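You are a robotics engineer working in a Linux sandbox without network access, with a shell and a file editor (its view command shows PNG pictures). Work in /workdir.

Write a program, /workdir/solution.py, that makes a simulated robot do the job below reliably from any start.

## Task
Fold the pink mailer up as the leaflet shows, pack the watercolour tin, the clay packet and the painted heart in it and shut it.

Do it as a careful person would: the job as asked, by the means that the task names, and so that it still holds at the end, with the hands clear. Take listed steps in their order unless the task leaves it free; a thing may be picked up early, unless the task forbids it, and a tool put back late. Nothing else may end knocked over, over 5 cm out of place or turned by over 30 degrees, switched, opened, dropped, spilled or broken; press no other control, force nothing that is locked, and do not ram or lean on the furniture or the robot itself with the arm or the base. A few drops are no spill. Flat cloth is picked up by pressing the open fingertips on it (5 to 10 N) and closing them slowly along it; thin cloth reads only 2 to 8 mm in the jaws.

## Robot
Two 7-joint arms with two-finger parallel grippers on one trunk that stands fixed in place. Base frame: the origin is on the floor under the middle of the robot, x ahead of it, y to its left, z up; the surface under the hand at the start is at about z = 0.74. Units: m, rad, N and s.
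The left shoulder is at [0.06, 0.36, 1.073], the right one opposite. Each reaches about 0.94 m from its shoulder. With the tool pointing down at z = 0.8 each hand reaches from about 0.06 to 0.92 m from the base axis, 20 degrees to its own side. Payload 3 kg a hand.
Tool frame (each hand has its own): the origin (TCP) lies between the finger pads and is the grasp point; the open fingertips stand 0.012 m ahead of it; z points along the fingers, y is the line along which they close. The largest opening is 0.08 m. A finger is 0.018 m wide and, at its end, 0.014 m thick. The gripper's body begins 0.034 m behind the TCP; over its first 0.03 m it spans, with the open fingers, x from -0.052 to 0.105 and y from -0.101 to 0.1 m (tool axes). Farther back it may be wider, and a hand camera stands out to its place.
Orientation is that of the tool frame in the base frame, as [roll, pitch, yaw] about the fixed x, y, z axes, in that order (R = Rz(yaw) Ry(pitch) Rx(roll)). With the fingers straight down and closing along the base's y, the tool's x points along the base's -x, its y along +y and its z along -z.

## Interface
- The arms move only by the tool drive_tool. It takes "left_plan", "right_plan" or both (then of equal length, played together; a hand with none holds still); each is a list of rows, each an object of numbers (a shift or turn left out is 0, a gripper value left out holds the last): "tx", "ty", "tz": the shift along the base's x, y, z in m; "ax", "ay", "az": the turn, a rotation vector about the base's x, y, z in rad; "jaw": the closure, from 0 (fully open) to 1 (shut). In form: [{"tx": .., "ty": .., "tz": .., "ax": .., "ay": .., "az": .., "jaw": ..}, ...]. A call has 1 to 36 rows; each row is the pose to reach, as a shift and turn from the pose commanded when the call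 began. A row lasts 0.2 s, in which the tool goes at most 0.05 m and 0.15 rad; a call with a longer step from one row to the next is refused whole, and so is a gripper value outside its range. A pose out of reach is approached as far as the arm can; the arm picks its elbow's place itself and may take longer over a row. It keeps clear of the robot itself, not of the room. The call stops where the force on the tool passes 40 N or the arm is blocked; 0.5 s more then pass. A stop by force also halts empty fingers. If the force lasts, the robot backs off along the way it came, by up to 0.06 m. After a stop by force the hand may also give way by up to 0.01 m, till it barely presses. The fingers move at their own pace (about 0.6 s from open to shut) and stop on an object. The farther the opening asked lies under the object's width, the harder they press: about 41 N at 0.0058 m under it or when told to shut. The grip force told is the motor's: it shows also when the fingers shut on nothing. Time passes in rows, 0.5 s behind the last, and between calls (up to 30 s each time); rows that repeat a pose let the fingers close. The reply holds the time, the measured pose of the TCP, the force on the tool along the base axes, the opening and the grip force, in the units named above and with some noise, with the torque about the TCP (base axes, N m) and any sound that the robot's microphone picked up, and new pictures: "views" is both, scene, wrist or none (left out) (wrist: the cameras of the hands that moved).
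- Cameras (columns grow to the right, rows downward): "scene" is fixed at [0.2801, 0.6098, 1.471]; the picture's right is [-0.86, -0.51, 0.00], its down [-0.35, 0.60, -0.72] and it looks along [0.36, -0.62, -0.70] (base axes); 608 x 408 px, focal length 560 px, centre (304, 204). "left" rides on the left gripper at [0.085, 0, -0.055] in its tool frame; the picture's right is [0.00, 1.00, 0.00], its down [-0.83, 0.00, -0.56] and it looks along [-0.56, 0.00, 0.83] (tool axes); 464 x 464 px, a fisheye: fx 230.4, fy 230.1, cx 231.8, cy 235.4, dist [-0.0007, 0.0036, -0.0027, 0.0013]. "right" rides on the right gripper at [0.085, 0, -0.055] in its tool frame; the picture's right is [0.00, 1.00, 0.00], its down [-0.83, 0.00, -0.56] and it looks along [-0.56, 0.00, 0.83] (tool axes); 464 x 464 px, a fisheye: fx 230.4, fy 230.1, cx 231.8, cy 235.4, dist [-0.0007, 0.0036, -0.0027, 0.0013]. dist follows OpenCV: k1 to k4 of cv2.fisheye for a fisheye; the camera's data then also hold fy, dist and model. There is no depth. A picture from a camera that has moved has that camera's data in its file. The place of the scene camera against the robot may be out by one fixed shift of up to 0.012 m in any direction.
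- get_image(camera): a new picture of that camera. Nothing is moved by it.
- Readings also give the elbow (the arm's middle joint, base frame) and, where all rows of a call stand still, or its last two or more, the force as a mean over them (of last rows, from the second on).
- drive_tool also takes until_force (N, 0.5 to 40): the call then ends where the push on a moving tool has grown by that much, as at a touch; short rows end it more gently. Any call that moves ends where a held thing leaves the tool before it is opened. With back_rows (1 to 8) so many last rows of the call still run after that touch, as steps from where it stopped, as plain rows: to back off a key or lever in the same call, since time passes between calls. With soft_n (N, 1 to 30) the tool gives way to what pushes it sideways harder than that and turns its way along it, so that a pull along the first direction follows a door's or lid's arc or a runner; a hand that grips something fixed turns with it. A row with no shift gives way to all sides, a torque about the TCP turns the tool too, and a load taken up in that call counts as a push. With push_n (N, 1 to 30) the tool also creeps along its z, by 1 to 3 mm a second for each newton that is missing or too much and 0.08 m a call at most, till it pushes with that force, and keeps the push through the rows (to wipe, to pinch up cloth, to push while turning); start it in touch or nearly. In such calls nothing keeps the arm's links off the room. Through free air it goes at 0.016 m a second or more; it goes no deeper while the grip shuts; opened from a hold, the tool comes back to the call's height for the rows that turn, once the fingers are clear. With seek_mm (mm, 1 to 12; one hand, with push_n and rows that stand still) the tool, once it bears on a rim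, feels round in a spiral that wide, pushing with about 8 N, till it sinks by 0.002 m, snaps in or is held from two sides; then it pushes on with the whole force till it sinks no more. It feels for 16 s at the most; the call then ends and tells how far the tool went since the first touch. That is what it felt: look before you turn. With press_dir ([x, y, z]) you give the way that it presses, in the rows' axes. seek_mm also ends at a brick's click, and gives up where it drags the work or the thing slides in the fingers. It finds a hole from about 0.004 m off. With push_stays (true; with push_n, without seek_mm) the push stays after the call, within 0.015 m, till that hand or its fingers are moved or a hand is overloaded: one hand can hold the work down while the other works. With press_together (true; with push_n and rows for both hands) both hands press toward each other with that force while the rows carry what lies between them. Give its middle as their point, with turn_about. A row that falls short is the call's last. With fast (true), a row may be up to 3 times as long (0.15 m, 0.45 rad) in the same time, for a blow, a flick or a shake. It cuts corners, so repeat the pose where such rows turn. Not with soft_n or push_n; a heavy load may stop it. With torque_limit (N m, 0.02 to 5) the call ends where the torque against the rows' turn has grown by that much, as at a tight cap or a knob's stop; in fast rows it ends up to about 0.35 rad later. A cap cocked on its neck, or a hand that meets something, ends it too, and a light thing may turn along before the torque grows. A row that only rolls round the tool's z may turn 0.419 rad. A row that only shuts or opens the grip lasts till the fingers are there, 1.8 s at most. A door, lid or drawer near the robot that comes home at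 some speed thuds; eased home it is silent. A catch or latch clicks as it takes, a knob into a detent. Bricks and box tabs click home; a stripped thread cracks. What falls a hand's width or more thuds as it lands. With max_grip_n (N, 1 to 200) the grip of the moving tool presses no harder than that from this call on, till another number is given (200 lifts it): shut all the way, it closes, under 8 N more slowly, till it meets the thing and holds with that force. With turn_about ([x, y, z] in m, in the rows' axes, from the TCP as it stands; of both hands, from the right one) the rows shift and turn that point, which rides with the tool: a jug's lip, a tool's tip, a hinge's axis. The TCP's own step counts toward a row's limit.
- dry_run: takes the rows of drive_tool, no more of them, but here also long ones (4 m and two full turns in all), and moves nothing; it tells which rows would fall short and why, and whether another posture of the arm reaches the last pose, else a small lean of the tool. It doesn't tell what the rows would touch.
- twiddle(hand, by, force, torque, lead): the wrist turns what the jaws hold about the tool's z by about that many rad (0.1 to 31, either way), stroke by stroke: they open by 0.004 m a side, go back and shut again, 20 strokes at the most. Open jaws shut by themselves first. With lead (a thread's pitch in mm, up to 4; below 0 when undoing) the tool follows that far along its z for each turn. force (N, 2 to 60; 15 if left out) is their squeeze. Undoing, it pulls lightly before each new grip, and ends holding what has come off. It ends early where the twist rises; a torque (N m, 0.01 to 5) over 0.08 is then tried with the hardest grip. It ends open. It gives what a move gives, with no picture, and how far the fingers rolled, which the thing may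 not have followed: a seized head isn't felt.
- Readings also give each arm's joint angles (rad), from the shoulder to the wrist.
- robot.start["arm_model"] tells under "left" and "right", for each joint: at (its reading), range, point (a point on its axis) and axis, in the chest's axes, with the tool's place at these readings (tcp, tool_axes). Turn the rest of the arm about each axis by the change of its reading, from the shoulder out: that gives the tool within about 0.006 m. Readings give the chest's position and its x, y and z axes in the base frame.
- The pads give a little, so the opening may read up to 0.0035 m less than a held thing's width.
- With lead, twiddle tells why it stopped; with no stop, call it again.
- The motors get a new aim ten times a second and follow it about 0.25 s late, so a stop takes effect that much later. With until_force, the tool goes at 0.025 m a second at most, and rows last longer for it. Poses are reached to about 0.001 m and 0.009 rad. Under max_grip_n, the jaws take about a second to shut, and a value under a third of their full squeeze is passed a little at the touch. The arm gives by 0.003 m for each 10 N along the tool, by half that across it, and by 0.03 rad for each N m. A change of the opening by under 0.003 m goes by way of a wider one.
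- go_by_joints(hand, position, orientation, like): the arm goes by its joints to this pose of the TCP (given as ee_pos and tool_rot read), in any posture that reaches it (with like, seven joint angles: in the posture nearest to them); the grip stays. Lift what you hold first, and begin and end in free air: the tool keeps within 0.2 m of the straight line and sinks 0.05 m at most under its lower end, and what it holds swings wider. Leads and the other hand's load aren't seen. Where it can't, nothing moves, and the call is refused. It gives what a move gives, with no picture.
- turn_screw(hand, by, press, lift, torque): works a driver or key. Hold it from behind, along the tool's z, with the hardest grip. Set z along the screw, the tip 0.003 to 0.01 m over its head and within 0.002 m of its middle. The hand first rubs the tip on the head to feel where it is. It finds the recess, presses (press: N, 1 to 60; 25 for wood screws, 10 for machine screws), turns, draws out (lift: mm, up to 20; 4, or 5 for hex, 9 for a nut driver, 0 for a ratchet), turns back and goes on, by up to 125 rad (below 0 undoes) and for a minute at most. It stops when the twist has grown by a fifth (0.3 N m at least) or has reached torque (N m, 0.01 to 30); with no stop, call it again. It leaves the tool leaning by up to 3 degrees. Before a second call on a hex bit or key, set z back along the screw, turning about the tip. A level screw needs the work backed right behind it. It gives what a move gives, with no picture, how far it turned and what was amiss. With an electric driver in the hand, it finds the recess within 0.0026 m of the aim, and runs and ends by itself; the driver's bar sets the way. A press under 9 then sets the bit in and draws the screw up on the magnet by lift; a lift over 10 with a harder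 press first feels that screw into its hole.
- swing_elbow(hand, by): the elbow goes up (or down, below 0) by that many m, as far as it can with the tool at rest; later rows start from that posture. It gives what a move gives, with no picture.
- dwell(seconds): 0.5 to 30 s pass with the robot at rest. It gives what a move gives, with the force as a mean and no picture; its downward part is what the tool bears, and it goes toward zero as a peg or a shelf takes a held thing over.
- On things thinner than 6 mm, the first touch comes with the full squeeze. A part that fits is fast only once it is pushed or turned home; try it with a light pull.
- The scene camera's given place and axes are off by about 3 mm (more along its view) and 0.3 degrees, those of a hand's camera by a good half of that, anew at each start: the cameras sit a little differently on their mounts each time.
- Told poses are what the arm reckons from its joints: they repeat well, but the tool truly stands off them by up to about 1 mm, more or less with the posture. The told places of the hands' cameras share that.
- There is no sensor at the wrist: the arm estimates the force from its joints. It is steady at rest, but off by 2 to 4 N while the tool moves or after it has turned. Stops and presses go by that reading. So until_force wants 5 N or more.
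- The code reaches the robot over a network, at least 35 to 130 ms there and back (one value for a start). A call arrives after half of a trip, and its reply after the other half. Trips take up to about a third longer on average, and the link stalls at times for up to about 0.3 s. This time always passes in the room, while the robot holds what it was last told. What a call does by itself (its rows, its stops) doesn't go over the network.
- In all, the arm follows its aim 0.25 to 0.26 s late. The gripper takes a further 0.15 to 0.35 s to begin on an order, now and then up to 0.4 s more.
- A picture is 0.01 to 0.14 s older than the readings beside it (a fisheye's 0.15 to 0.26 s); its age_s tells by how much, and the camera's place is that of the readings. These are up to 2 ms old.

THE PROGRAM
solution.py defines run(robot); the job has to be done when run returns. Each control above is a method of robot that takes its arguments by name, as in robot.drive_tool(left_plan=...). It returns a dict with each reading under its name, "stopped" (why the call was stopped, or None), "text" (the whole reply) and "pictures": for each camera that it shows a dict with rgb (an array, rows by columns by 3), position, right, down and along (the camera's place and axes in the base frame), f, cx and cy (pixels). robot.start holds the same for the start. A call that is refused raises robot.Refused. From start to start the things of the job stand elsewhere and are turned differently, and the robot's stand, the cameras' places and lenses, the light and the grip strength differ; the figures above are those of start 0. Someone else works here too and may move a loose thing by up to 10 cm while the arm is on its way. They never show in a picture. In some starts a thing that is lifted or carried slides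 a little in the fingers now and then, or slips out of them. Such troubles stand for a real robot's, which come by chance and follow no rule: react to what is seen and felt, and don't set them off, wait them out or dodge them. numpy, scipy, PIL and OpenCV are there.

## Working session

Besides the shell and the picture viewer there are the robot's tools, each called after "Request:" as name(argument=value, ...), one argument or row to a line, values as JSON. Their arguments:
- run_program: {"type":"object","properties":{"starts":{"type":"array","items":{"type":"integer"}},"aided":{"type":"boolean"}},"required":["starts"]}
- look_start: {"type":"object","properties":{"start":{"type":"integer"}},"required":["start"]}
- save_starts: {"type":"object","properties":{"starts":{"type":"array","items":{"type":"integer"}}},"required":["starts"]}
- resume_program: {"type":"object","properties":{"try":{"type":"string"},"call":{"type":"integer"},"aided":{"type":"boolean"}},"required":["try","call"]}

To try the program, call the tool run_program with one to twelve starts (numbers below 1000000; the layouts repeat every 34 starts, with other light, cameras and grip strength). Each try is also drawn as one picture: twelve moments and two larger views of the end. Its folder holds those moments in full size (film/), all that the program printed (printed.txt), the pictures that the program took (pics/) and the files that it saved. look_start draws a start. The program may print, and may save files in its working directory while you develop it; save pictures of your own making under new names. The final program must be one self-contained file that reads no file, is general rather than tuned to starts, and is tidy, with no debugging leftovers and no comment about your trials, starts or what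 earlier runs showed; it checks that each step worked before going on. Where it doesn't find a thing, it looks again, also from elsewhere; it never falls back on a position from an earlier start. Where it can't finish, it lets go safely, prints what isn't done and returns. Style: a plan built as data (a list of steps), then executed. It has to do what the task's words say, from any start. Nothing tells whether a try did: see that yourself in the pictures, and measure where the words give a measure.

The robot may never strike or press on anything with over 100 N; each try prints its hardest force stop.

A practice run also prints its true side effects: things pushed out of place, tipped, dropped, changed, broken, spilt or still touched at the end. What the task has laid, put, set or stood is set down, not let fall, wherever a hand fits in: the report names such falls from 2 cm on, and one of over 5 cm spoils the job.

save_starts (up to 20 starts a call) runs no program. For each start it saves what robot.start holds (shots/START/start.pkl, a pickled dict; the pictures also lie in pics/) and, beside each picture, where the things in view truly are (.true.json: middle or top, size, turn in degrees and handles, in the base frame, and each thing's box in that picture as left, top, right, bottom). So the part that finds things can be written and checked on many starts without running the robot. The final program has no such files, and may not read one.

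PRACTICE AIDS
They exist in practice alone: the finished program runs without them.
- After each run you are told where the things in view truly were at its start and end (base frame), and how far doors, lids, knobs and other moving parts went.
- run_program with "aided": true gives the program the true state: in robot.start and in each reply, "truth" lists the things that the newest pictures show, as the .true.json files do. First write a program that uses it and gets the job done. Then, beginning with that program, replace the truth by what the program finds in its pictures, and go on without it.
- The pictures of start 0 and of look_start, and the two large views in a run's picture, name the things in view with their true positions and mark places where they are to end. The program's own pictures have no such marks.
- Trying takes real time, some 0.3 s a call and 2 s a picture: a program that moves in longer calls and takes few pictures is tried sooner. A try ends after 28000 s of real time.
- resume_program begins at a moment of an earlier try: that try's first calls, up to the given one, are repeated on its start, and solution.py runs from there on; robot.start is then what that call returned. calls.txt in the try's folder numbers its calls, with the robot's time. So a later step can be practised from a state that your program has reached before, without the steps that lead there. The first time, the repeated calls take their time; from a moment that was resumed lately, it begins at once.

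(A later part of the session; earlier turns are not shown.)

View /workdir/pics/m0.png

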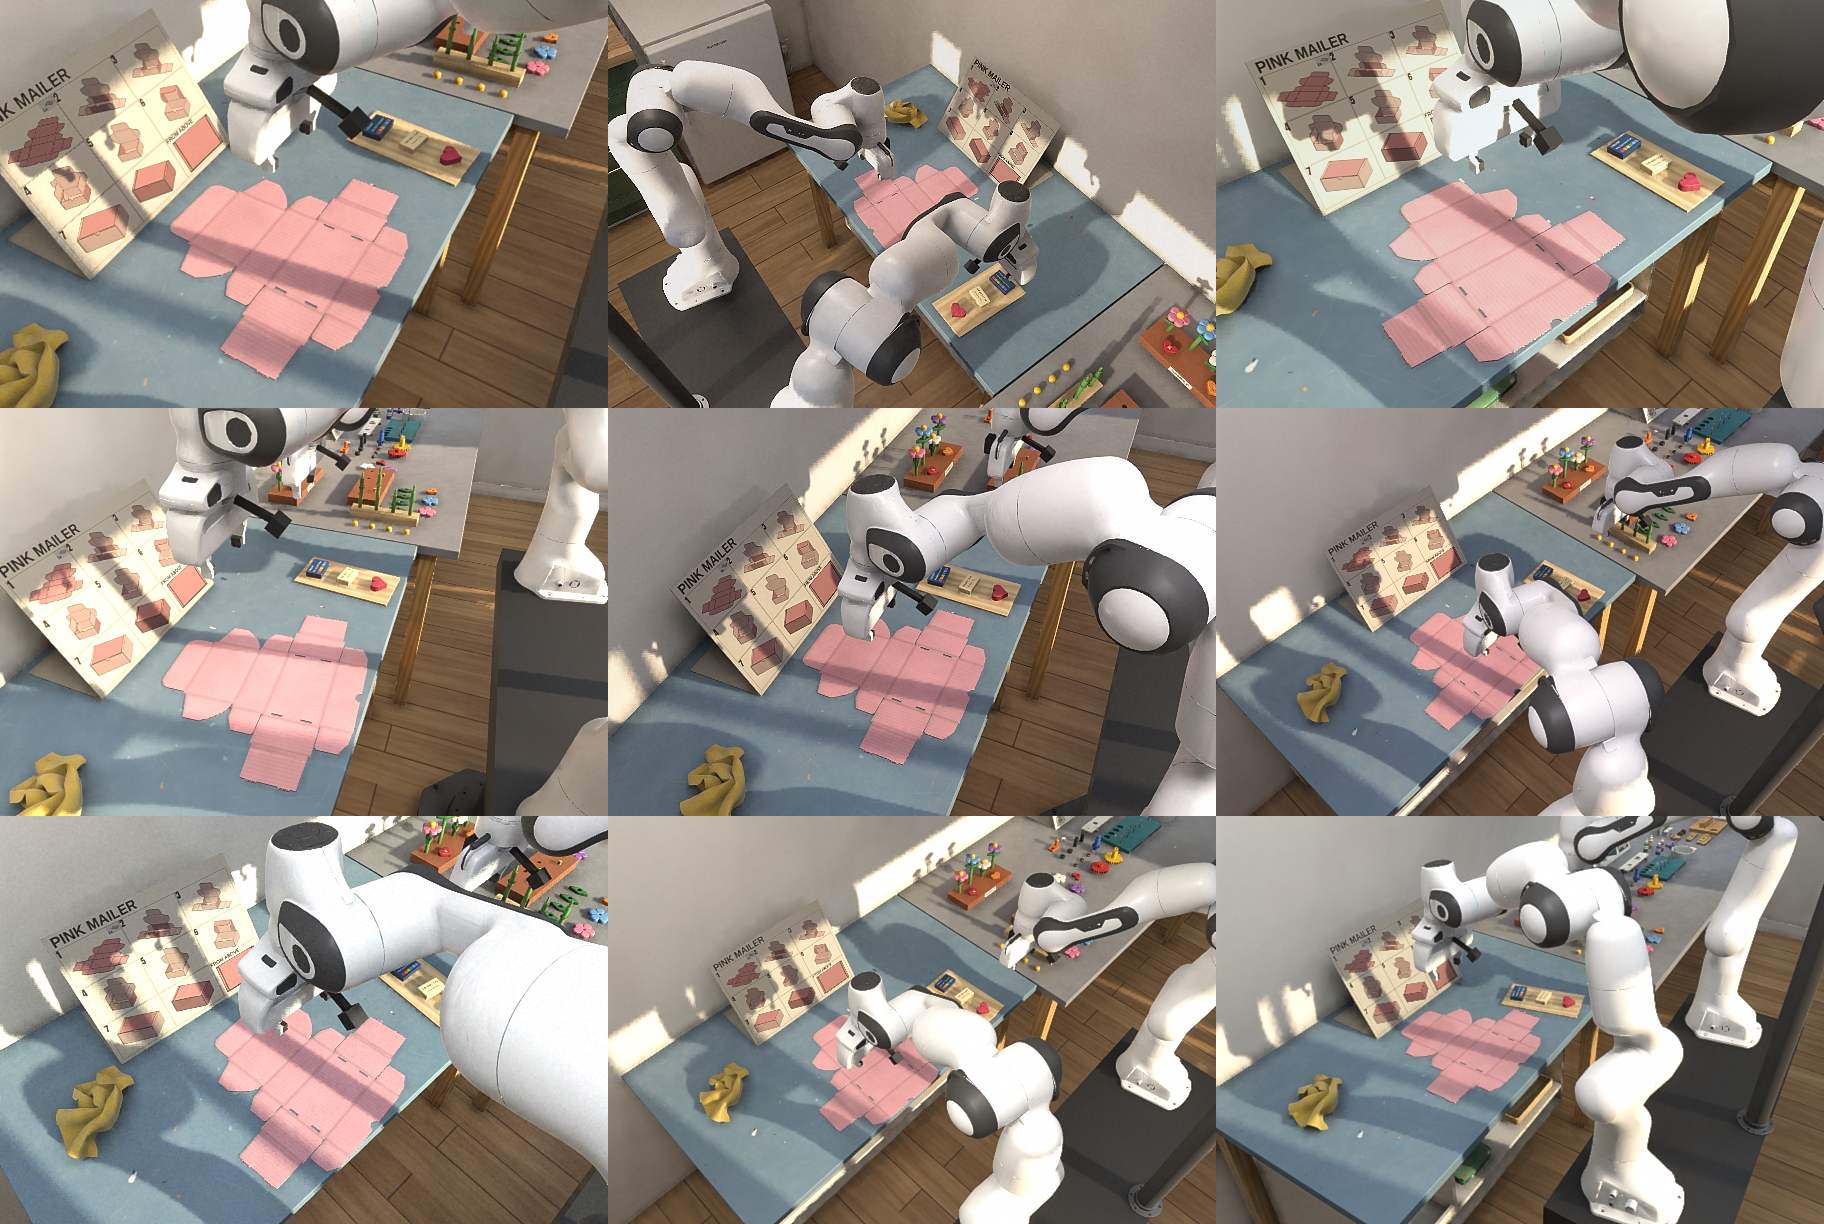

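```bash
cd /workdir; python3 - <<'E'
import json,pickle,numpy as np,cv2
P={}
for s in range(34):
    T={}
    for c in ['scene','left','right']:
        for t in json.load(open(f'shots/{s}/pics/000_{c}.true.json'))['things']: T[t['name']]=t
    m=T['pink mailer'];c=np.array(m['centre']);
    ax=[t for t in T.values() if t['name']=='pink mailer back wall' or t['name']=='pink mailer lid']
    if ax: a=np.arctan2(ax[0]['axis'][1],ax[0]['axis'][0])+np.pi/2
    else: a=np.radians(m['yaw']+90)
    R=np.array([[np.cos(a),-np.sin(a),0],[np.sin(a),np.cos(a),0],[0,0,1]])
    for n,t in T.items():
        if 'moves' in t:
            P.setdefault(n,[]).append(np.r_[(t['centre']-c)@R,(t['pivot']-c)@R,np.array(t['axis'])@R/1000,(t.get('handles',[c])[0]-c)@R,np.array(t['shut_open'])/1000])
        elif s<34 and n not in ('pink mailer','watercolour tin','clay packet','painted heart','gift board','pink mailer inside','flower centre'): print(s,t)
np.set_printoptions(precision=1,suppress=True,linewidth=200)
for n,v in P.items(): print(f'{n:32s}',len(v),np.mean(v,0)*1000)
st=pickle.load(open(f'shots/2/start.pkl','rb'))
im=st['pictures']['scene']['rgb'][:230,:290]
cv2.imwrite('pics/z.png',cv2.resize(im,None,fx=5,fy=5,interpolation=cv2.INTER_CUBIC)[...,::-1])
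E
```

```text
18 {'name': 'tallest stem', 'centre': [0.505, -0.458, 0.827], 'size': [0.018, 0.018, 0.156], 'yaw': -90.0, 'tilt': 0, 'foot_top_z': [0.749, 0.905], 'box': [-19, 153, 52, 200]}
18 {'name': 'tall stem', 'centre': [0.559, -0.458, 0.817], 'size': [0.018, 0.018, 0.136], 'yaw': -90.0, 'tilt': 0, 'foot_top_z': [0.749, 0.885], 'box': [8, 184, 61, 229]}
20 {'name': 'tallest stem', 'centre': [0.605, -0.458, 0.827], 'size': [0.018, 0.018, 0.156], 'yaw': -90.0, 'tilt': 0, 'foot_top_z': [0.749, 0.905], 'box': [4, 144, 71, 185]}
20 {'name': 'tall stem', 'centre': [0.659, -0.458, 0.817], 'size': [0.018, 0.018, 0.136], 'yaw': -90.0, 'tilt': 0, 'foot_top_z': [0.749, 0.885], 'box': [28, 175, 78, 216]}
pink mailer back wall            33 [85.7 -0.   0.  54.1  0.   0.   0.  -1.   0.   0.   0.   0.  90.   0. ]
pink mailer left outer wall      34 [ -0.1 119.9   0.    0.   88.3   0.    1.    0.    0.    0.    0.    0.   90.    0. ]
pink mailer left back ear        28 [ 84.1 108.8   0.   86.2  84.9   0.    1.    0.    0.   80.3 126.9   0.   90.    0. ]
pink mailer left wall top        30 [  0.1 154.9   0.   -0.  151.3   0.    1.    0.    0.    0.    0.    0.   90.    0. ]
pink mailer front wall           33 [-85.2   0.    0.  -54.   -0.1   0.   -0.    1.    0.    0.    0.    0.   90.    0. ]
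pink mailer left front ear       31 [-84.  108.8   0.  -86.2  85.    0.    1.    0.    0.  -80.2 126.8   0.   90.    0. ]
pink mailer lid                  14 [169.3  -0.2   0.  116.8  -0.1   0.    0.   -1.    0.    0.    0.    0.   90.    0. ]
pink mailer left lid wing        16 [169.7 100.    0.  167.8  76.8   0.    1.    0.    0.  180.1 122.9   0.   90.    0. ]
pink mailer left inner wall      21 [  0.1 189.1   0.    0.1 158.1   0.    1.    0.    0.    0.1 212.4   0.   90.    0. ]
pink mailer right back ear       17 [  84.1 -108.8    0.    86.3  -85.     0.    -1.    -0.     0.    80.  -127.     0.    90.     0. ]
pink mailer right front ear      18 [ -83.9 -108.8    0.   -86.1  -84.9    0.    -1.    -0.     0.   -80.1 -127.     0.    90.     0. ]
pink mailer right outer wall     22 [   0.1 -120.     0.     0.1  -88.1    0.    -1.    -0.     0.     0.     0.     0.    90.     0. ]
pink mailer right wall top       12 [   0.1 -155.     0.     0.2 -151.2    0.    -1.    -0.     0.     0.     0.     0.    90.     0. ]
pink mailer right inner wall     10 [  -0.2 -189.1    0.    -0.1 -158.1    0.    -1.    -0.     0.    -0.  -212.2    0.    90.     0. ]
pink mailer tuck flap            2 [249.9   0.    0.  221.9   0.2   0.   -0.   -1.    0.  269.9   0.2   0.   90.    0. ]
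pink mailer right lid wing       3 [ 169.6 -100.4    0.   167.6  -77.     0.    -1.    -0.     0.   179.6 -123.2    0.    90.     0. ]
```

View /workdir/pics/z.png

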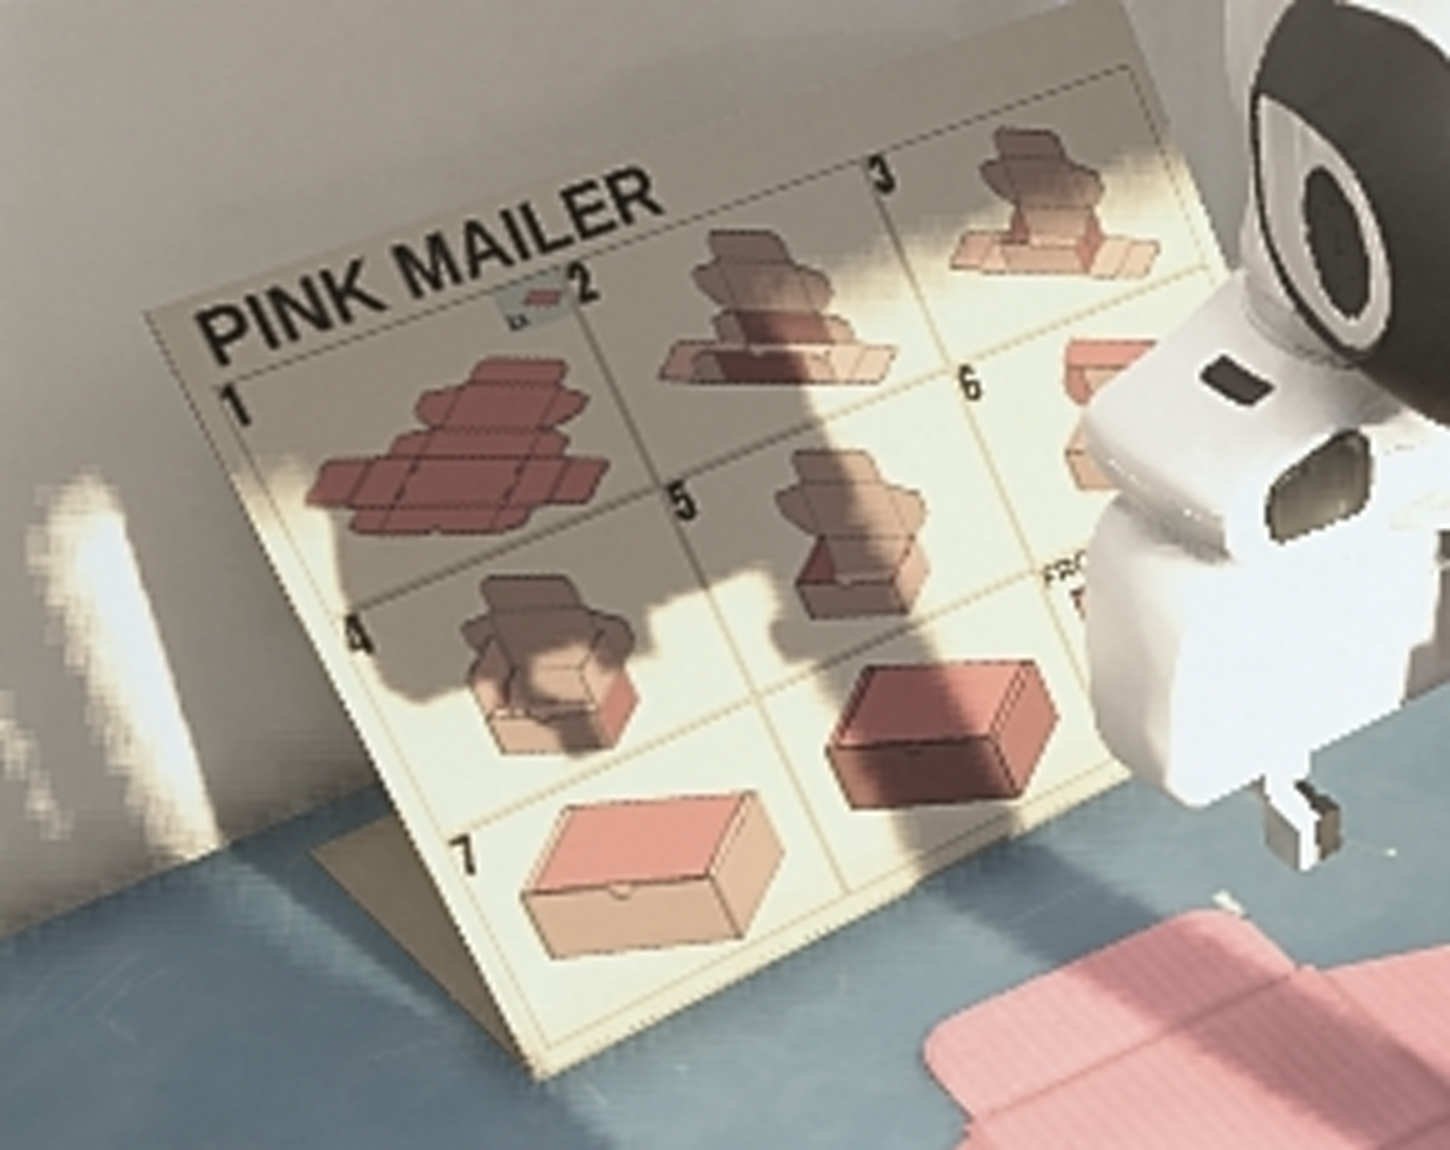

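```bash
mkdir -p /workdir/dev; cd /workdir/dev; cat > lib0.py <<'E'
import numpy as np, cv2, json, pickle, os, time
from scipy.spatial.transform import Rotation as Rot, Slerp
np.set_printoptions(precision=4, suppress=True, linewidth=200)
DOWN=np.diag([-1.,1,-1])
def rot(ax,deg): return Rot.from_euler(ax,deg,degrees=True).as_matrix()
class Bot:
    def __init__(s,robot):
        s.r=robot; s.last=robot.start; s.cmd={}
        for h in ('left','right'): s.sync(h)
    def pose(s,h): return np.array(s.last[h+'_ee_pos']),Rot.from_euler('xyz',s.last[h+'_tool_rot']).as_matrix()
    def sync(s,h): s.cmd[h]=s.pose(h)
    def go(s,h,p,R=None,jaw=None,v=0.04,w=0.13,**kw):
        p0,R0=s.cmd[h]; p=np.array(p,float); R=R0 if R is None else R
        rv=Rot.from_matrix(R@R0.T).as_rotvec()
        n=max(1,int(np.ceil(max(np.linalg.norm(p-p0)/v,np.linalg.norm(rv)/w))))
        rows=[]
        for i in range(1,n+1):
            r=dict(zip(('tx','ty','tz','ax','ay','az'),map(float,np.r_[p-p0,rv]*i/n)))
            if jaw is not None: r['jaw']=jaw
            rows.append(r)
        s.last=s.r.drive_tool(**{h+'_plan':rows},**kw)
        s.cmd[h]=(p,R)
        if s.last['stopped']: print('STOP',s.last['stopped']); s.sync(h)
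        return s.last
E
cat lib0.py - > ../solution.py <<'E'
def run(robot):
    print(os.getcwd(),os.listdir('.'))
    b=Bot(robot)
    print(robot.start.keys())
    r=b.go('left',[0.74,0.075,0.95],rot('y',-30)@DOWN,views='both')
    print(r['text']); print(r.keys()); print(r.get('truth'))
    r=b.go('left',[0.72,0.075,1.0],rot('y',34)@DOWN,views='wrist')
    for p in ([0.52,0.075,0.85],[0.52,0.2,0.85],[0.72,0.15,0.85],[0.72,0.0,0.85],[0.52,-0.05,0.85],[0.5,0.16,0.79],[0.5,0.29,0.79]):
        r=b.go('left',p,rot('y',20)@DOWN,views='wrist')
        print(r['left_ee_pos'],r['clock'])
    r=b.go('left',[0.5,0.29,0.9],DOWN)
    r=b.go('left',[0.55,0.0,0.9],DOWN,jaw=1)
    r=b.go('right',[0.55,-0.16,0.9],rot('z',90)@rot('y',-50)@DOWN,views='both')
    print(r['text'])
    r=b.go('left',[0.55,0.0,0.9],rot('z',90)@DOWN,jaw=1)
    robot.get_image(camera='right')
    r=b.go('left',[0.55,0.0,0.9],jaw=0.5)
    robot.get_image(camera='right')
    r=robot.get_image(camera='left')
    print(r.keys(),r['text'])
E
```

```text
(no output)
```

Request:
run_program(
  starts=[0],
  aided=true,
)

```text
start 0: the program ran to its end; ended at 31 s after 17 calls; force stops 0; side effects: none; picture: runs/003_start0/film.png
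truly, at the start (base frame, m): pink mailer middle [0.563, 0.075, 0.741], turned -90.0 degrees; watercolour tin middle [0.635, -0.308, 0.754], turned -91.0 degrees; pink mailer inside top [0.567, 0.075, 0.743], turned -90.0 degrees; clay packet middle [0.55, -0.301, 0.754], turned -100.0 degrees; painted heart middle [0.465, -0.294, 0.754], turned -85.0 degrees; pink mailer back wall middle [0.649, 0.075, 0.741], turned to -0.0 degrees (shut 90.0, open 0.0); pink mailer left outer wall middle [0.563, 0.195, 0.741], turned to -0.0 degrees (shut 90.0, open 0.0); pink mailer left back ear middle [0.647, 0.184, 0.741], turned to 0.0 degrees (shut 90.0, open 0.0); pink mailer left wall top middle [0.563, 0.23, 0.741], turned to 0.0 degrees (shut 90.0, open 0.0); pink mailer front wall middle [0.478, 0.075, 0.741], turned to 0.0 degrees (shut 90.0, open 0.0); pink mailer left front ear middle [0.479, 0.184, 0.741], turned to -0.0 degrees (shut 90.0, open 0.0); gift board middle [0.55, -0.301, 0.743], turned -95.0 degrees; pink mailer lid middle [0.732, 0.075, 0.741], turned to -0.0 degrees (shut 90.0, open 0.0); pink mailer left lid wing middle [0.733, 0.175, 0.741], turned to 0.0 degrees (shut 90.0, open 0.0); pink mailer left inner wall middle [0.563, 0.264, 0.741], turned to 0.0 degrees (shut 90.0, open 0.0); pink mailer right back ear middle [0.647, -0.034, 0.741], turned to 0.0 degrees (shut 90.0, open 0.0)
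truly, at the end (base frame, m): pink mailer middle [0.563, 0.075, 0.741], turned -90.0 degrees; pink mailer inside top [0.567, 0.075, 0.743], turned -90.0 degrees; clay packet middle [0.55, -0.301, 0.754], turned -100.0 degrees; painted heart middle [0.465, -0.294, 0.754], turned -85.0 degrees; pink mailer right outer wall middle [0.563, -0.045, 0.741], turned to -0.0 degrees (shut 90.0, open 0.0); pink mailer right inner wall middle [0.563, -0.114, 0.741], turned to 0.0 degrees (shut 90.0, open 0.0); pink mailer right wall top middle [0.563, -0.08, 0.741], turned to 0.0 degrees (shut 90.0, open 0.0); pink mailer right front ear middle [0.479, -0.034, 0.741], turned to -0.0 degrees (shut 90.0, open 0.0); pink mailer right back ear middle [0.647, -0.034, 0.741], turned to 0.0 degrees (shut 90.0, open 0.0); pink mailer front wall middle [0.478, 0.075, 0.741], turned to 0.0 degrees (shut 90.0, open 0.0); pink mailer back wall middle [0.649, 0.075, 0.741], turned to -0.0 degrees (shut 90.0, open 0.0); gift board middle [0.55, -0.301, 0.743], turned -95.0 degrees; pink mailer right lid wing middle [0.733, -0.025, 0.741], turned to 0.0 degrees (shut 90.0, open 0.0); pink mailer lid middle [0.732, 0.075, 0.741], turned to -0.0 degrees (shut 90.0, open 0.0); pink mailer left outer wall middle [0.563, 0.195, 0.741], turned to -0.0 degrees (shut 90.0, open 0.0); pink mailer left front ear middle [0.479, 0.184, 0.741], turned to -0.0 degrees (shut 90.0, open 0.0)
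truly, parts that move: pink mailer back wall turns from 90 (shut) to 0 (open) degrees: -0 at the start, -0 to -0 on the way, -0 at the end; pink mailer left outer wall turns from 90 (shut) to 0 (open) degrees: -0 at the start, -0 to -0 on the way, -0 at the end; pink mailer left back ear turns from 90 (shut) to 0 (open) degrees: 0 at the start, 0 to 0 on the way, 0 at the end; pink mailer left wall top turns from 90 (shut) to 0 (open) degrees: 0 at the start, 0 to 0 on the way, 0 at the end; pink mailer front wall turns from 90 (shut) to 0 (open) degrees: 0 at the start, 0 to 0 on the way, 0 at the end; pink mailer left front ear turns from 90 (shut) to 0 (open) degrees: -0 at the start, -0 to -0 on the way, -0 at the end; pink mailer lid turns from 90 (shut) to 0 (open) degrees: -0 at the start, -0 to -0 on the way, -0 at the end; pink mailer left lid wing turns from 90 (shut) to 0 (open) degrees: 0 at the start, 0 to 0 on the way, 0 at the end
 'moves': 'turns', 'axis': [-1.0, 0.0, 0.0], 'pivot': [0.731, -0.002, 0.741], 'now': 0.0, 'shut_open': [90.0, 0.0]}, {'name': 'pink mailer left lid wing', 'centre': [0.733, 0.175, 0.741], 'handles': [[0.743, 0.198, 0.741]], 'moves': 'turns', 'axis': [1.0, 0.0, 0.0], 'pivot': [0.731, 0.152, 0.741], 'now': 0.0, 'shut_open': [90.0, 0.0]}, {'name': 'pink mailer right back ear', 'centre': [0.647, -0.034, 0.741], 'handles': [[0.643, -0.052, 0.741]], 'moves': 'turns', 'axis': [-1.0, 0.0, 0.0], 'pivot': [0.649, -0.01, 0.741], 'now': 0.0, 'shut_open': [90.0, 0.0]}, {'name': 'pink mailer left back ear', 'centre': [0.647, 0.184, 0.741], 'handles': [[0.643, 0.202, 0.741]], 'moves': 'turns', 'axis': [1.0, 0.0, 0.0], 'pivot': [0.649, 0.16, 0.741], 'now': 0.0, 'shut_open': [90.0, 0.0]}, {'name': 'mailer leaflet', 'centre': [0.976, 0.093, 0.873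], 'size': [0.42, 0.193, 0.265], 'yaw': -88.0, 'tilt': 0, 'foot_top_z': [0.74, 1.005]}, {'name': 'pink mailer right outer wall', 'centre': [0.563, -0.045, 0.741], 'moves': 'turns', 'axis': [-1.0, 0.0, 0.0], 'pivot': [0.563, -0.013, 0.741], 'now': -0.0, 'shut_open': [90.0, 0.0]}, {'name': 'pink mailer left outer wall', 'centre': [0.563, 0.195, 0.741], 'moves': 'turns', 'axis': [1.0, 0.0, 0.0], 'pivot': [0.563, 0.163, 0.741], 'now': -0.0, 'shut_open': [90.0, 0.0]}, {'name': 'gift board', 'centre': [0.55, -0.301, 0.743], 'size': [0.13, 0.25, 0.006], 'yaw': -95.0, 'tilt': 0, 'foot_top_z': [0.74, 0.746]}]
[0.5242, 0.0753, 0.8398] 6.7
[0.5238, 0.2004, 0.8389] 8.1
[0.7236, 0.1503, 0.839] 10.0
[0.7239, 0.0001, 0.8393] 11.5
[0.524, -0.0491, 0.8392] 13.4
[0.5037, 0.1599, 0.7796] 16.0
[0.5038, 0.2896, 0.7791] 17.5
clock: 25.4
left_ee_pos: [0.554, 0.0005, 0.8886]
left_tool_rot: [3.14, 0.242, -3.142]
left_force: [-0.9, -0.6, -0.7]
left_moment: [0.23, -0.1, 0.12]
left_finger_gap: 0.0
left_grasp_force: 30.8
left_joint angles: [0.52, 0.38, 0.115, 2.121, -0.41, 0.48, 0.974]
left_elbow: [0.2231, 0.2559, 1.336]
right_ee_pos: [0.5497, -0.1603, 0.8998]
right_tool_rot: [-3.136, 0.873, -1.567]
right_force: [1.1, -1.3, -0.7]
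right_moment: [0.24, -0.47, 0.12]
right_finger_gap: 0.08
right_grasp_force: 0.0
right_joint angles: [0.368, 0.255, -0.185, 2.311, 1.307, 0.942, -2.405]
right_elbow: [0.2132, -0.3171, 1.3582]
right joints allow a turn about the tool's z of: [4.363, -1.222]
chest position: [0.0002, -0.0, 1.073]
chest axes: [[1.0, 0.0001, -0.0001], [-0.0001, 1.0, 0.0], [0.0001, 0.0, 1.0]]
dict_keys(['stopped', 'text', 'taken', 'truth', 'pictures']) taken
```

```bash
cd /workdir/runs/003_start0; ls . pics film; cut -c1-400 printed.txt | head -40; cat calls.txt | cut -c1-300
```

```text
.:
calls.txt
film
film.png
pics
printed.txt
solution.py

film:
00_0s.png
01_2s.png
02_2s.png
03_8s.png
04_13s.png
05_13s.png
06_20s.png
07_20s.png
08_25s.png
09_31s.png
10_31s.png
11_31s.png

pics:
000_left.json
000_left.png
000_right.json
000_right.png
000_scene.json
000_scene.png
001_left.json
001_left.png
001_scene.json
001_scene.png
002_left.json
002_left.png
003_left.json
003_left.png
004_left.json
004_left.png
006_left.json
006_left.png
007_left.json
007_left.png
008_left.json
008_left.png
010_left.json
010_left.png
011_left.json
011_left.png
015_right.json
015_right.png
015_scene.json
015_scene.png
017_right.json
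017_right.png
020_right.json
020_right.png
021_left.json
021_left.png
/workdir/runs/003_start0 ['.link', 'solution.py', 'printed.txt', 'pics']
dict_keys(['stopped', 'text', 'clock', 'left_ee_pos', 'left_tool_rot', 'left_force', 'left_moment', 'left_finger_gap', 'left_grasp_force', 'left_joint angles', 'left_elbow', 'right_ee_pos', 'right_tool_rot', 'right_force', 'right_moment', 'right_finger_gap', 'right_grasp_force', 'right_joint angles', 'right_elbow', 'chest position', 'chest axes', 'truth', 'pictures', 'arm_model'])
clock: 1.8
left_ee_pos: [0.7392, 0.0745, 0.9502]
left_tool_rot: [-3.14, 0.522, 3.138]
left_force: [-1.6, -0.3, 2.2]
left_moment: [0.05, 0.01, 0.1]
left_finger_gap: 0.08
left_grasp_force: 0.0
left_joint angles: [0.485, 0.538, -0.099, 1.796, -0.433, 0.358, 0.78]
left_elbow: [0.2691, 0.2591, 1.303]
right_ee_pos: [0.4809, -0.3202, 1.0413]
right_tool_rot: [3.14, 0.0, 3.142]
right_force: [-1.7, 1.1, 0.1]
right_moment: [0.0, -0.22, 0.07]
right_finger_gap: 0.08
right_grasp_force: 0.0
right_joint angles: [0.009, -0.342, 0.082, 2.515, 0.035, 0.969, 0.066]
right_elbow: [0.031, -0.3528, 1.3982]
left joints allow a turn about the tool's z of: [4.712, -2.094]
chest position: [0.0002, -0.0001, 1.073]
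chest axes: [[1.0, -0.0001, -0.0001], [0.0001, 1.0, 0.0], [0.0001, 0.0, 1.0]]
dict_keys(['stopped', 'text', 'clock', 'left_ee_pos', 'left_tool_rot', 'left_force', 'left_moment', 'left_finger_gap', 'left_grasp_force', 'left_joint angles', 'left_elbow', 'right_ee_pos', 'right_tool_rot', 'right_force', 'right_moment', 'right_finger_gap', 'right_grasp_force', 'right_joint angles', 'right_elbow', "left joints allow a turn about the tool's z of", 'chest position', 'chest axes', '
[{'name': 'pink mailer', 'centre': [0.563, 0.075, 0.741], 'size': [0.176, 0.108, 0.003], 'yaw': -90.0, 'tilt': 0, 'foot_top_z': [0.74, 0.743]}, {'name': 'watercolour tin', 'centre': [0.635, -0.308, 0.754], 'size': [0.07, 0.044, 0.016], 'yaw': -91.0, 'tilt': 0, 'foot_top_z': [0.746, 0.762]}, {'name': 'pink mailer inside', 'top': [0.567, 0.075, 0.743], 'size': [0.132, 0.081], 'yaw': -90.0}, {'name':
[0.5242, 0.0753, 0.8398] 6.7
[0.5238, 0.2004, 0.8389] 8.1
[0.7236, 0.1503, 0.839] 10.0
[0.7239, 0.0001, 0.8393] 11.5
[0.524, -0.0491, 0.8392] 13.4
[0.5037, 0.1599, 0.7796] 16.0
[0.5038, 0.2896, 0.7791] 17.5
clock: 25.4
left_ee_pos: [0.554, 0.0005, 0.8886]
left_tool_rot: [3.14, 0.242, -3.142]
left_force: [-0.9, -0.6, -0.7]
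left_moment: [0.23, -0.1, 0.12]
left_finger_gap: 0.0
left_grasp_force: 30.8
left_joint angles: [0.52, 0.38, 0.115, 2.121, -0.41, 0.48, 0.974]
left_elbow: [0.2231, 0.2559, 1.336]
1 1.8 s drive_tool
2 4.3 s drive_tool
3 6.7 s drive_tool
4 8.1 s drive_tool
5 10.0 s drive_tool
6 11.5 s drive_tool
7 13.4 s drive_tool
8 16.0 s drive_tool
9 17.5 s drive_tool
10 19.5 s drive_tool
11 21.8 s drive_tool
12 25.4 s drive_tool
13 28.7 s drive_tool
14 28.9 s get_image
15 30.6 s drive_tool
16 30.8 s get_image
17 31.1 s get_image
```

View /workdir/runs/003_start0/film.png

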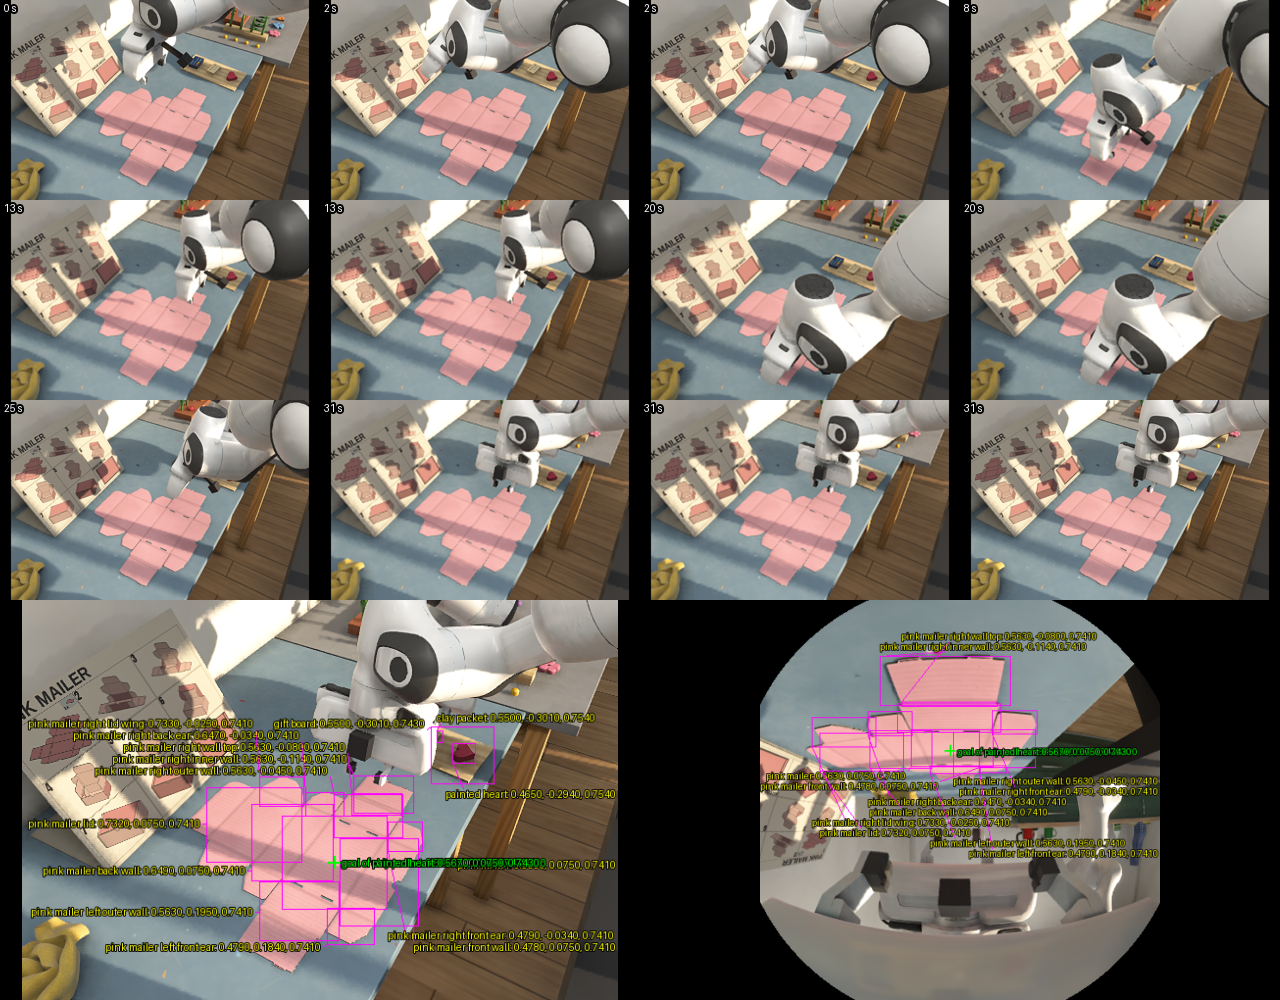

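```bash
cd /workdir; cat > dev/mont.py <<'E'
import sys,cv2,numpy as np
def mont(out,files,cols=3,scale=1.0,flip=False):
    a=[]
    for f in files:
        i=cv2.imread(f)
        if flip and i.shape[0]==i.shape[1]: i=i[::-1,::-1].copy()
        i=cv2.resize(i,None,fx=scale,fy=scale,interpolation=cv2.INTER_CUBIC if scale>1 else cv2.INTER_AREA)
        cv2.putText(i,f.split('/')[-1][:-4],(4,16),0,0.55,(0,255,255),2); a.append(i)
    H=max(i.shape[0] for i in a);W=max(i.shape[1] for i in a)
    a=[cv2.copyMakeBorder(i,0,H-i.shape[0],0,W-i.shape[1],0) for i in a]
    while len(a)%cols:a.append(a[0]*0)
    cv2.imwrite(out,np.vstack([np.hstack(a[i:i+cols]) for i in range(0,len(a),cols)]))
if __name__=='__main__':
    mont('/workdir/pics/z.png',sys.argv[4:],int(sys.argv[1]),float(sys.argv[2]),int(sys.argv[3]))
E
cd runs/003_start0/pics; python3 /workdir/dev/mont.py 3 1.4 1 001_left.png 003_left.png 004_left.png 006_left.png 010_left.png 011_left.png 015_right.png 017_right.png 021_left.png
```

```text
(no output)
```

View /workdir/pics/z.png

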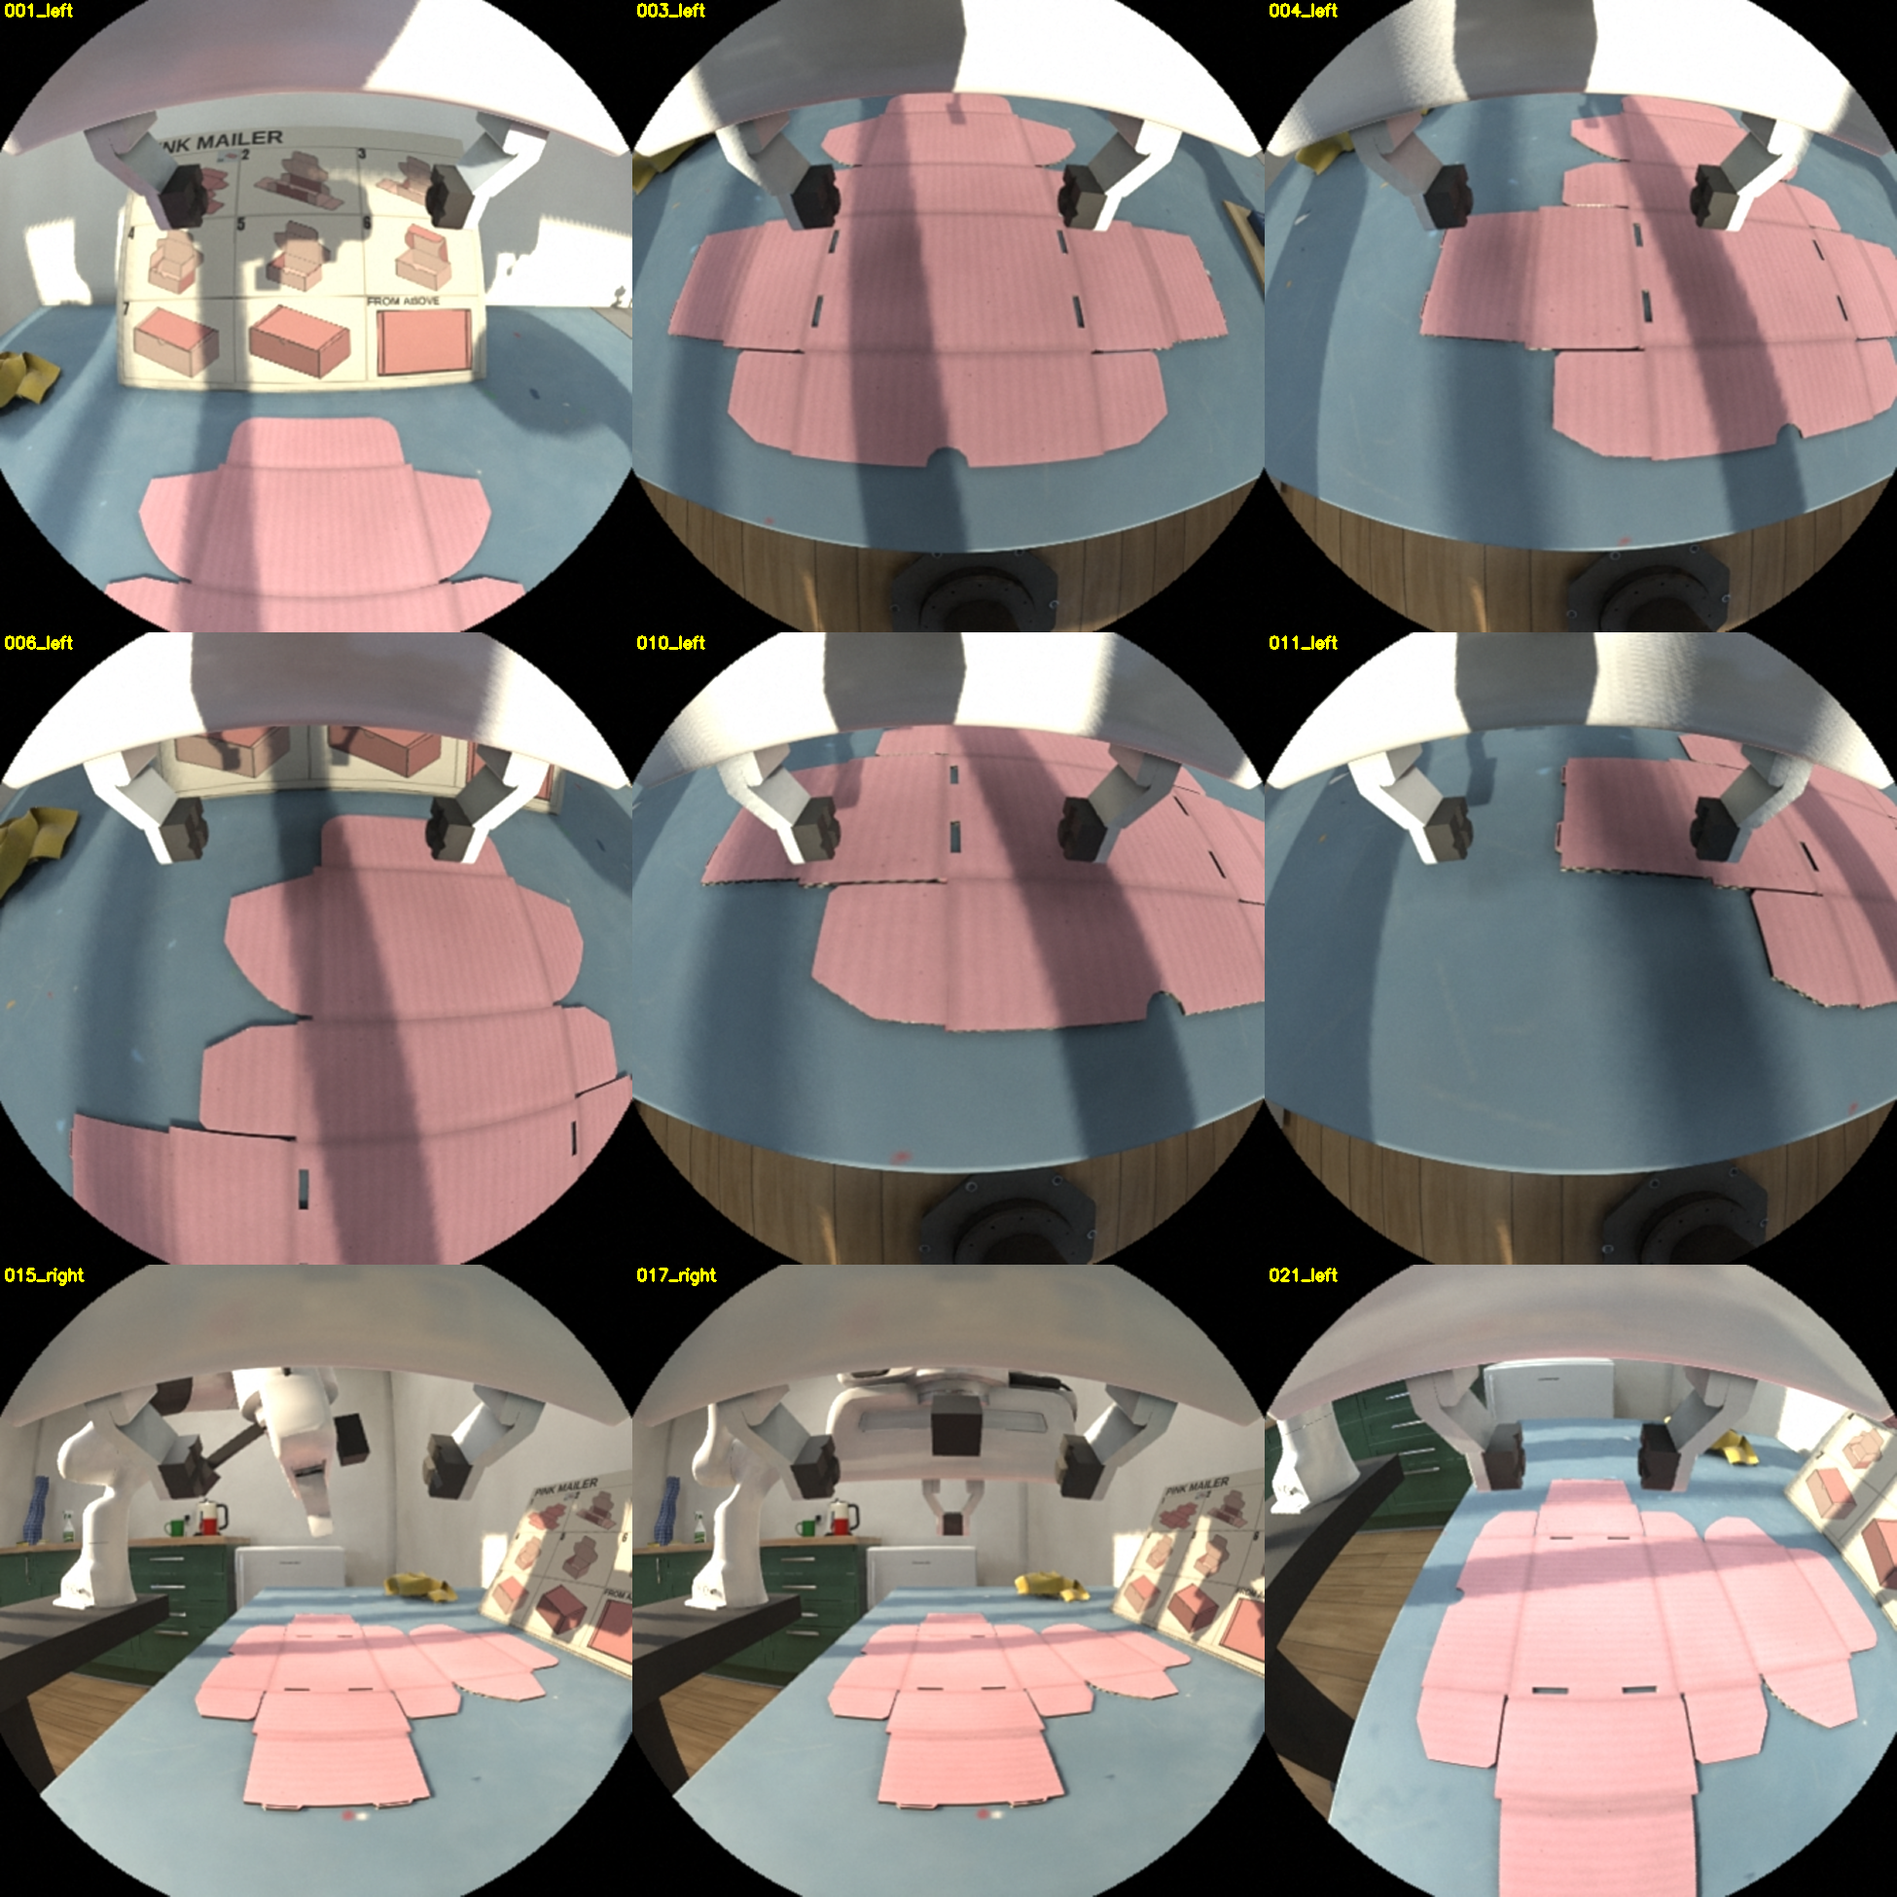

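```bash
cd /workdir; cat > dev/cam.py <<'E'
import numpy as np,cv2,json
def load(f):
    d=json.load(open(f.replace('.png','.json')));d['rgb']=cv2.imread(f)[...,::-1].copy();return d
def project(pic,P):
    q=(np.asarray(P,float)-pic['position'])@np.array([pic['right'],pic['down'],pic['along']]).T
    if pic.get('model')=='fisheye':
        r=np.hypot(q[...,0],q[...,1])+1e-12;t=np.arctan2(r,q[...,2]);k=pic['dist']
        s=t*(1+k[0]*t**2+k[1]*t**4+k[2]*t**6+k[3]*t**8)/r
    else: s=1/q[...,2]
    return np.stack([pic['cx']+pic['f']*q[...,0]*s,pic['cy']+pic.get('fy',pic['f'])*q[...,1]*s],-1)
def ortho(pic,o,eu,ev,us,vs):
    U,V=np.meshgrid(us,vs);P=np.array(o)+U[...,None]*eu+V[...,None]*ev
    uv=(project(pic,P)-0.5).astype(np.float32)
    return cv2.remap(pic['rgb'],uv[...,0],uv[...,1],cv2.INTER_CUBIC)
def grid(im,us,vs,step=0.02):
    im=im.copy()
    for k in range(-50,50):
        for ax,a in enumerate((us,vs)):
            i=np.argmin(abs(a-k*step))
            if abs(a[i]-k*step)<abs(a[1]-a[0]):
                if ax==0: im[::4,i]=0;cv2.putText(im,str(round(k*step*1000)),(i+1,12),0,0.4,(255,255,0))
                else: im[i,::4]=0;cv2.putText(im,str(round(k*step*1000)),(0,i-2),0,0.4,(255,255,0))
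    return im
E
cd dev; python3 - <<'E'
from cam import *
o=[0.563,0.075,0.743]
d='../runs/003_start0/pics/'
us=np.arange(-0.02,0.24,0.0004)
vs=np.arange(0.29,0.06,-0.0004);a=grid(ortho(load(d+'006_left.png'),o,[0,1,0],[1,0,0],us,vs),us,vs)
vs=np.arange(0.06,-0.13,-0.0004);b=grid(ortho(load(d+'004_left.png'),o,[0,1,0],[1,0,0],us,vs),us,vs)
cv2.imwrite('../pics/z.png',np.vstack([a,b])[...,::-1])
E
```

```text
(no output)
```

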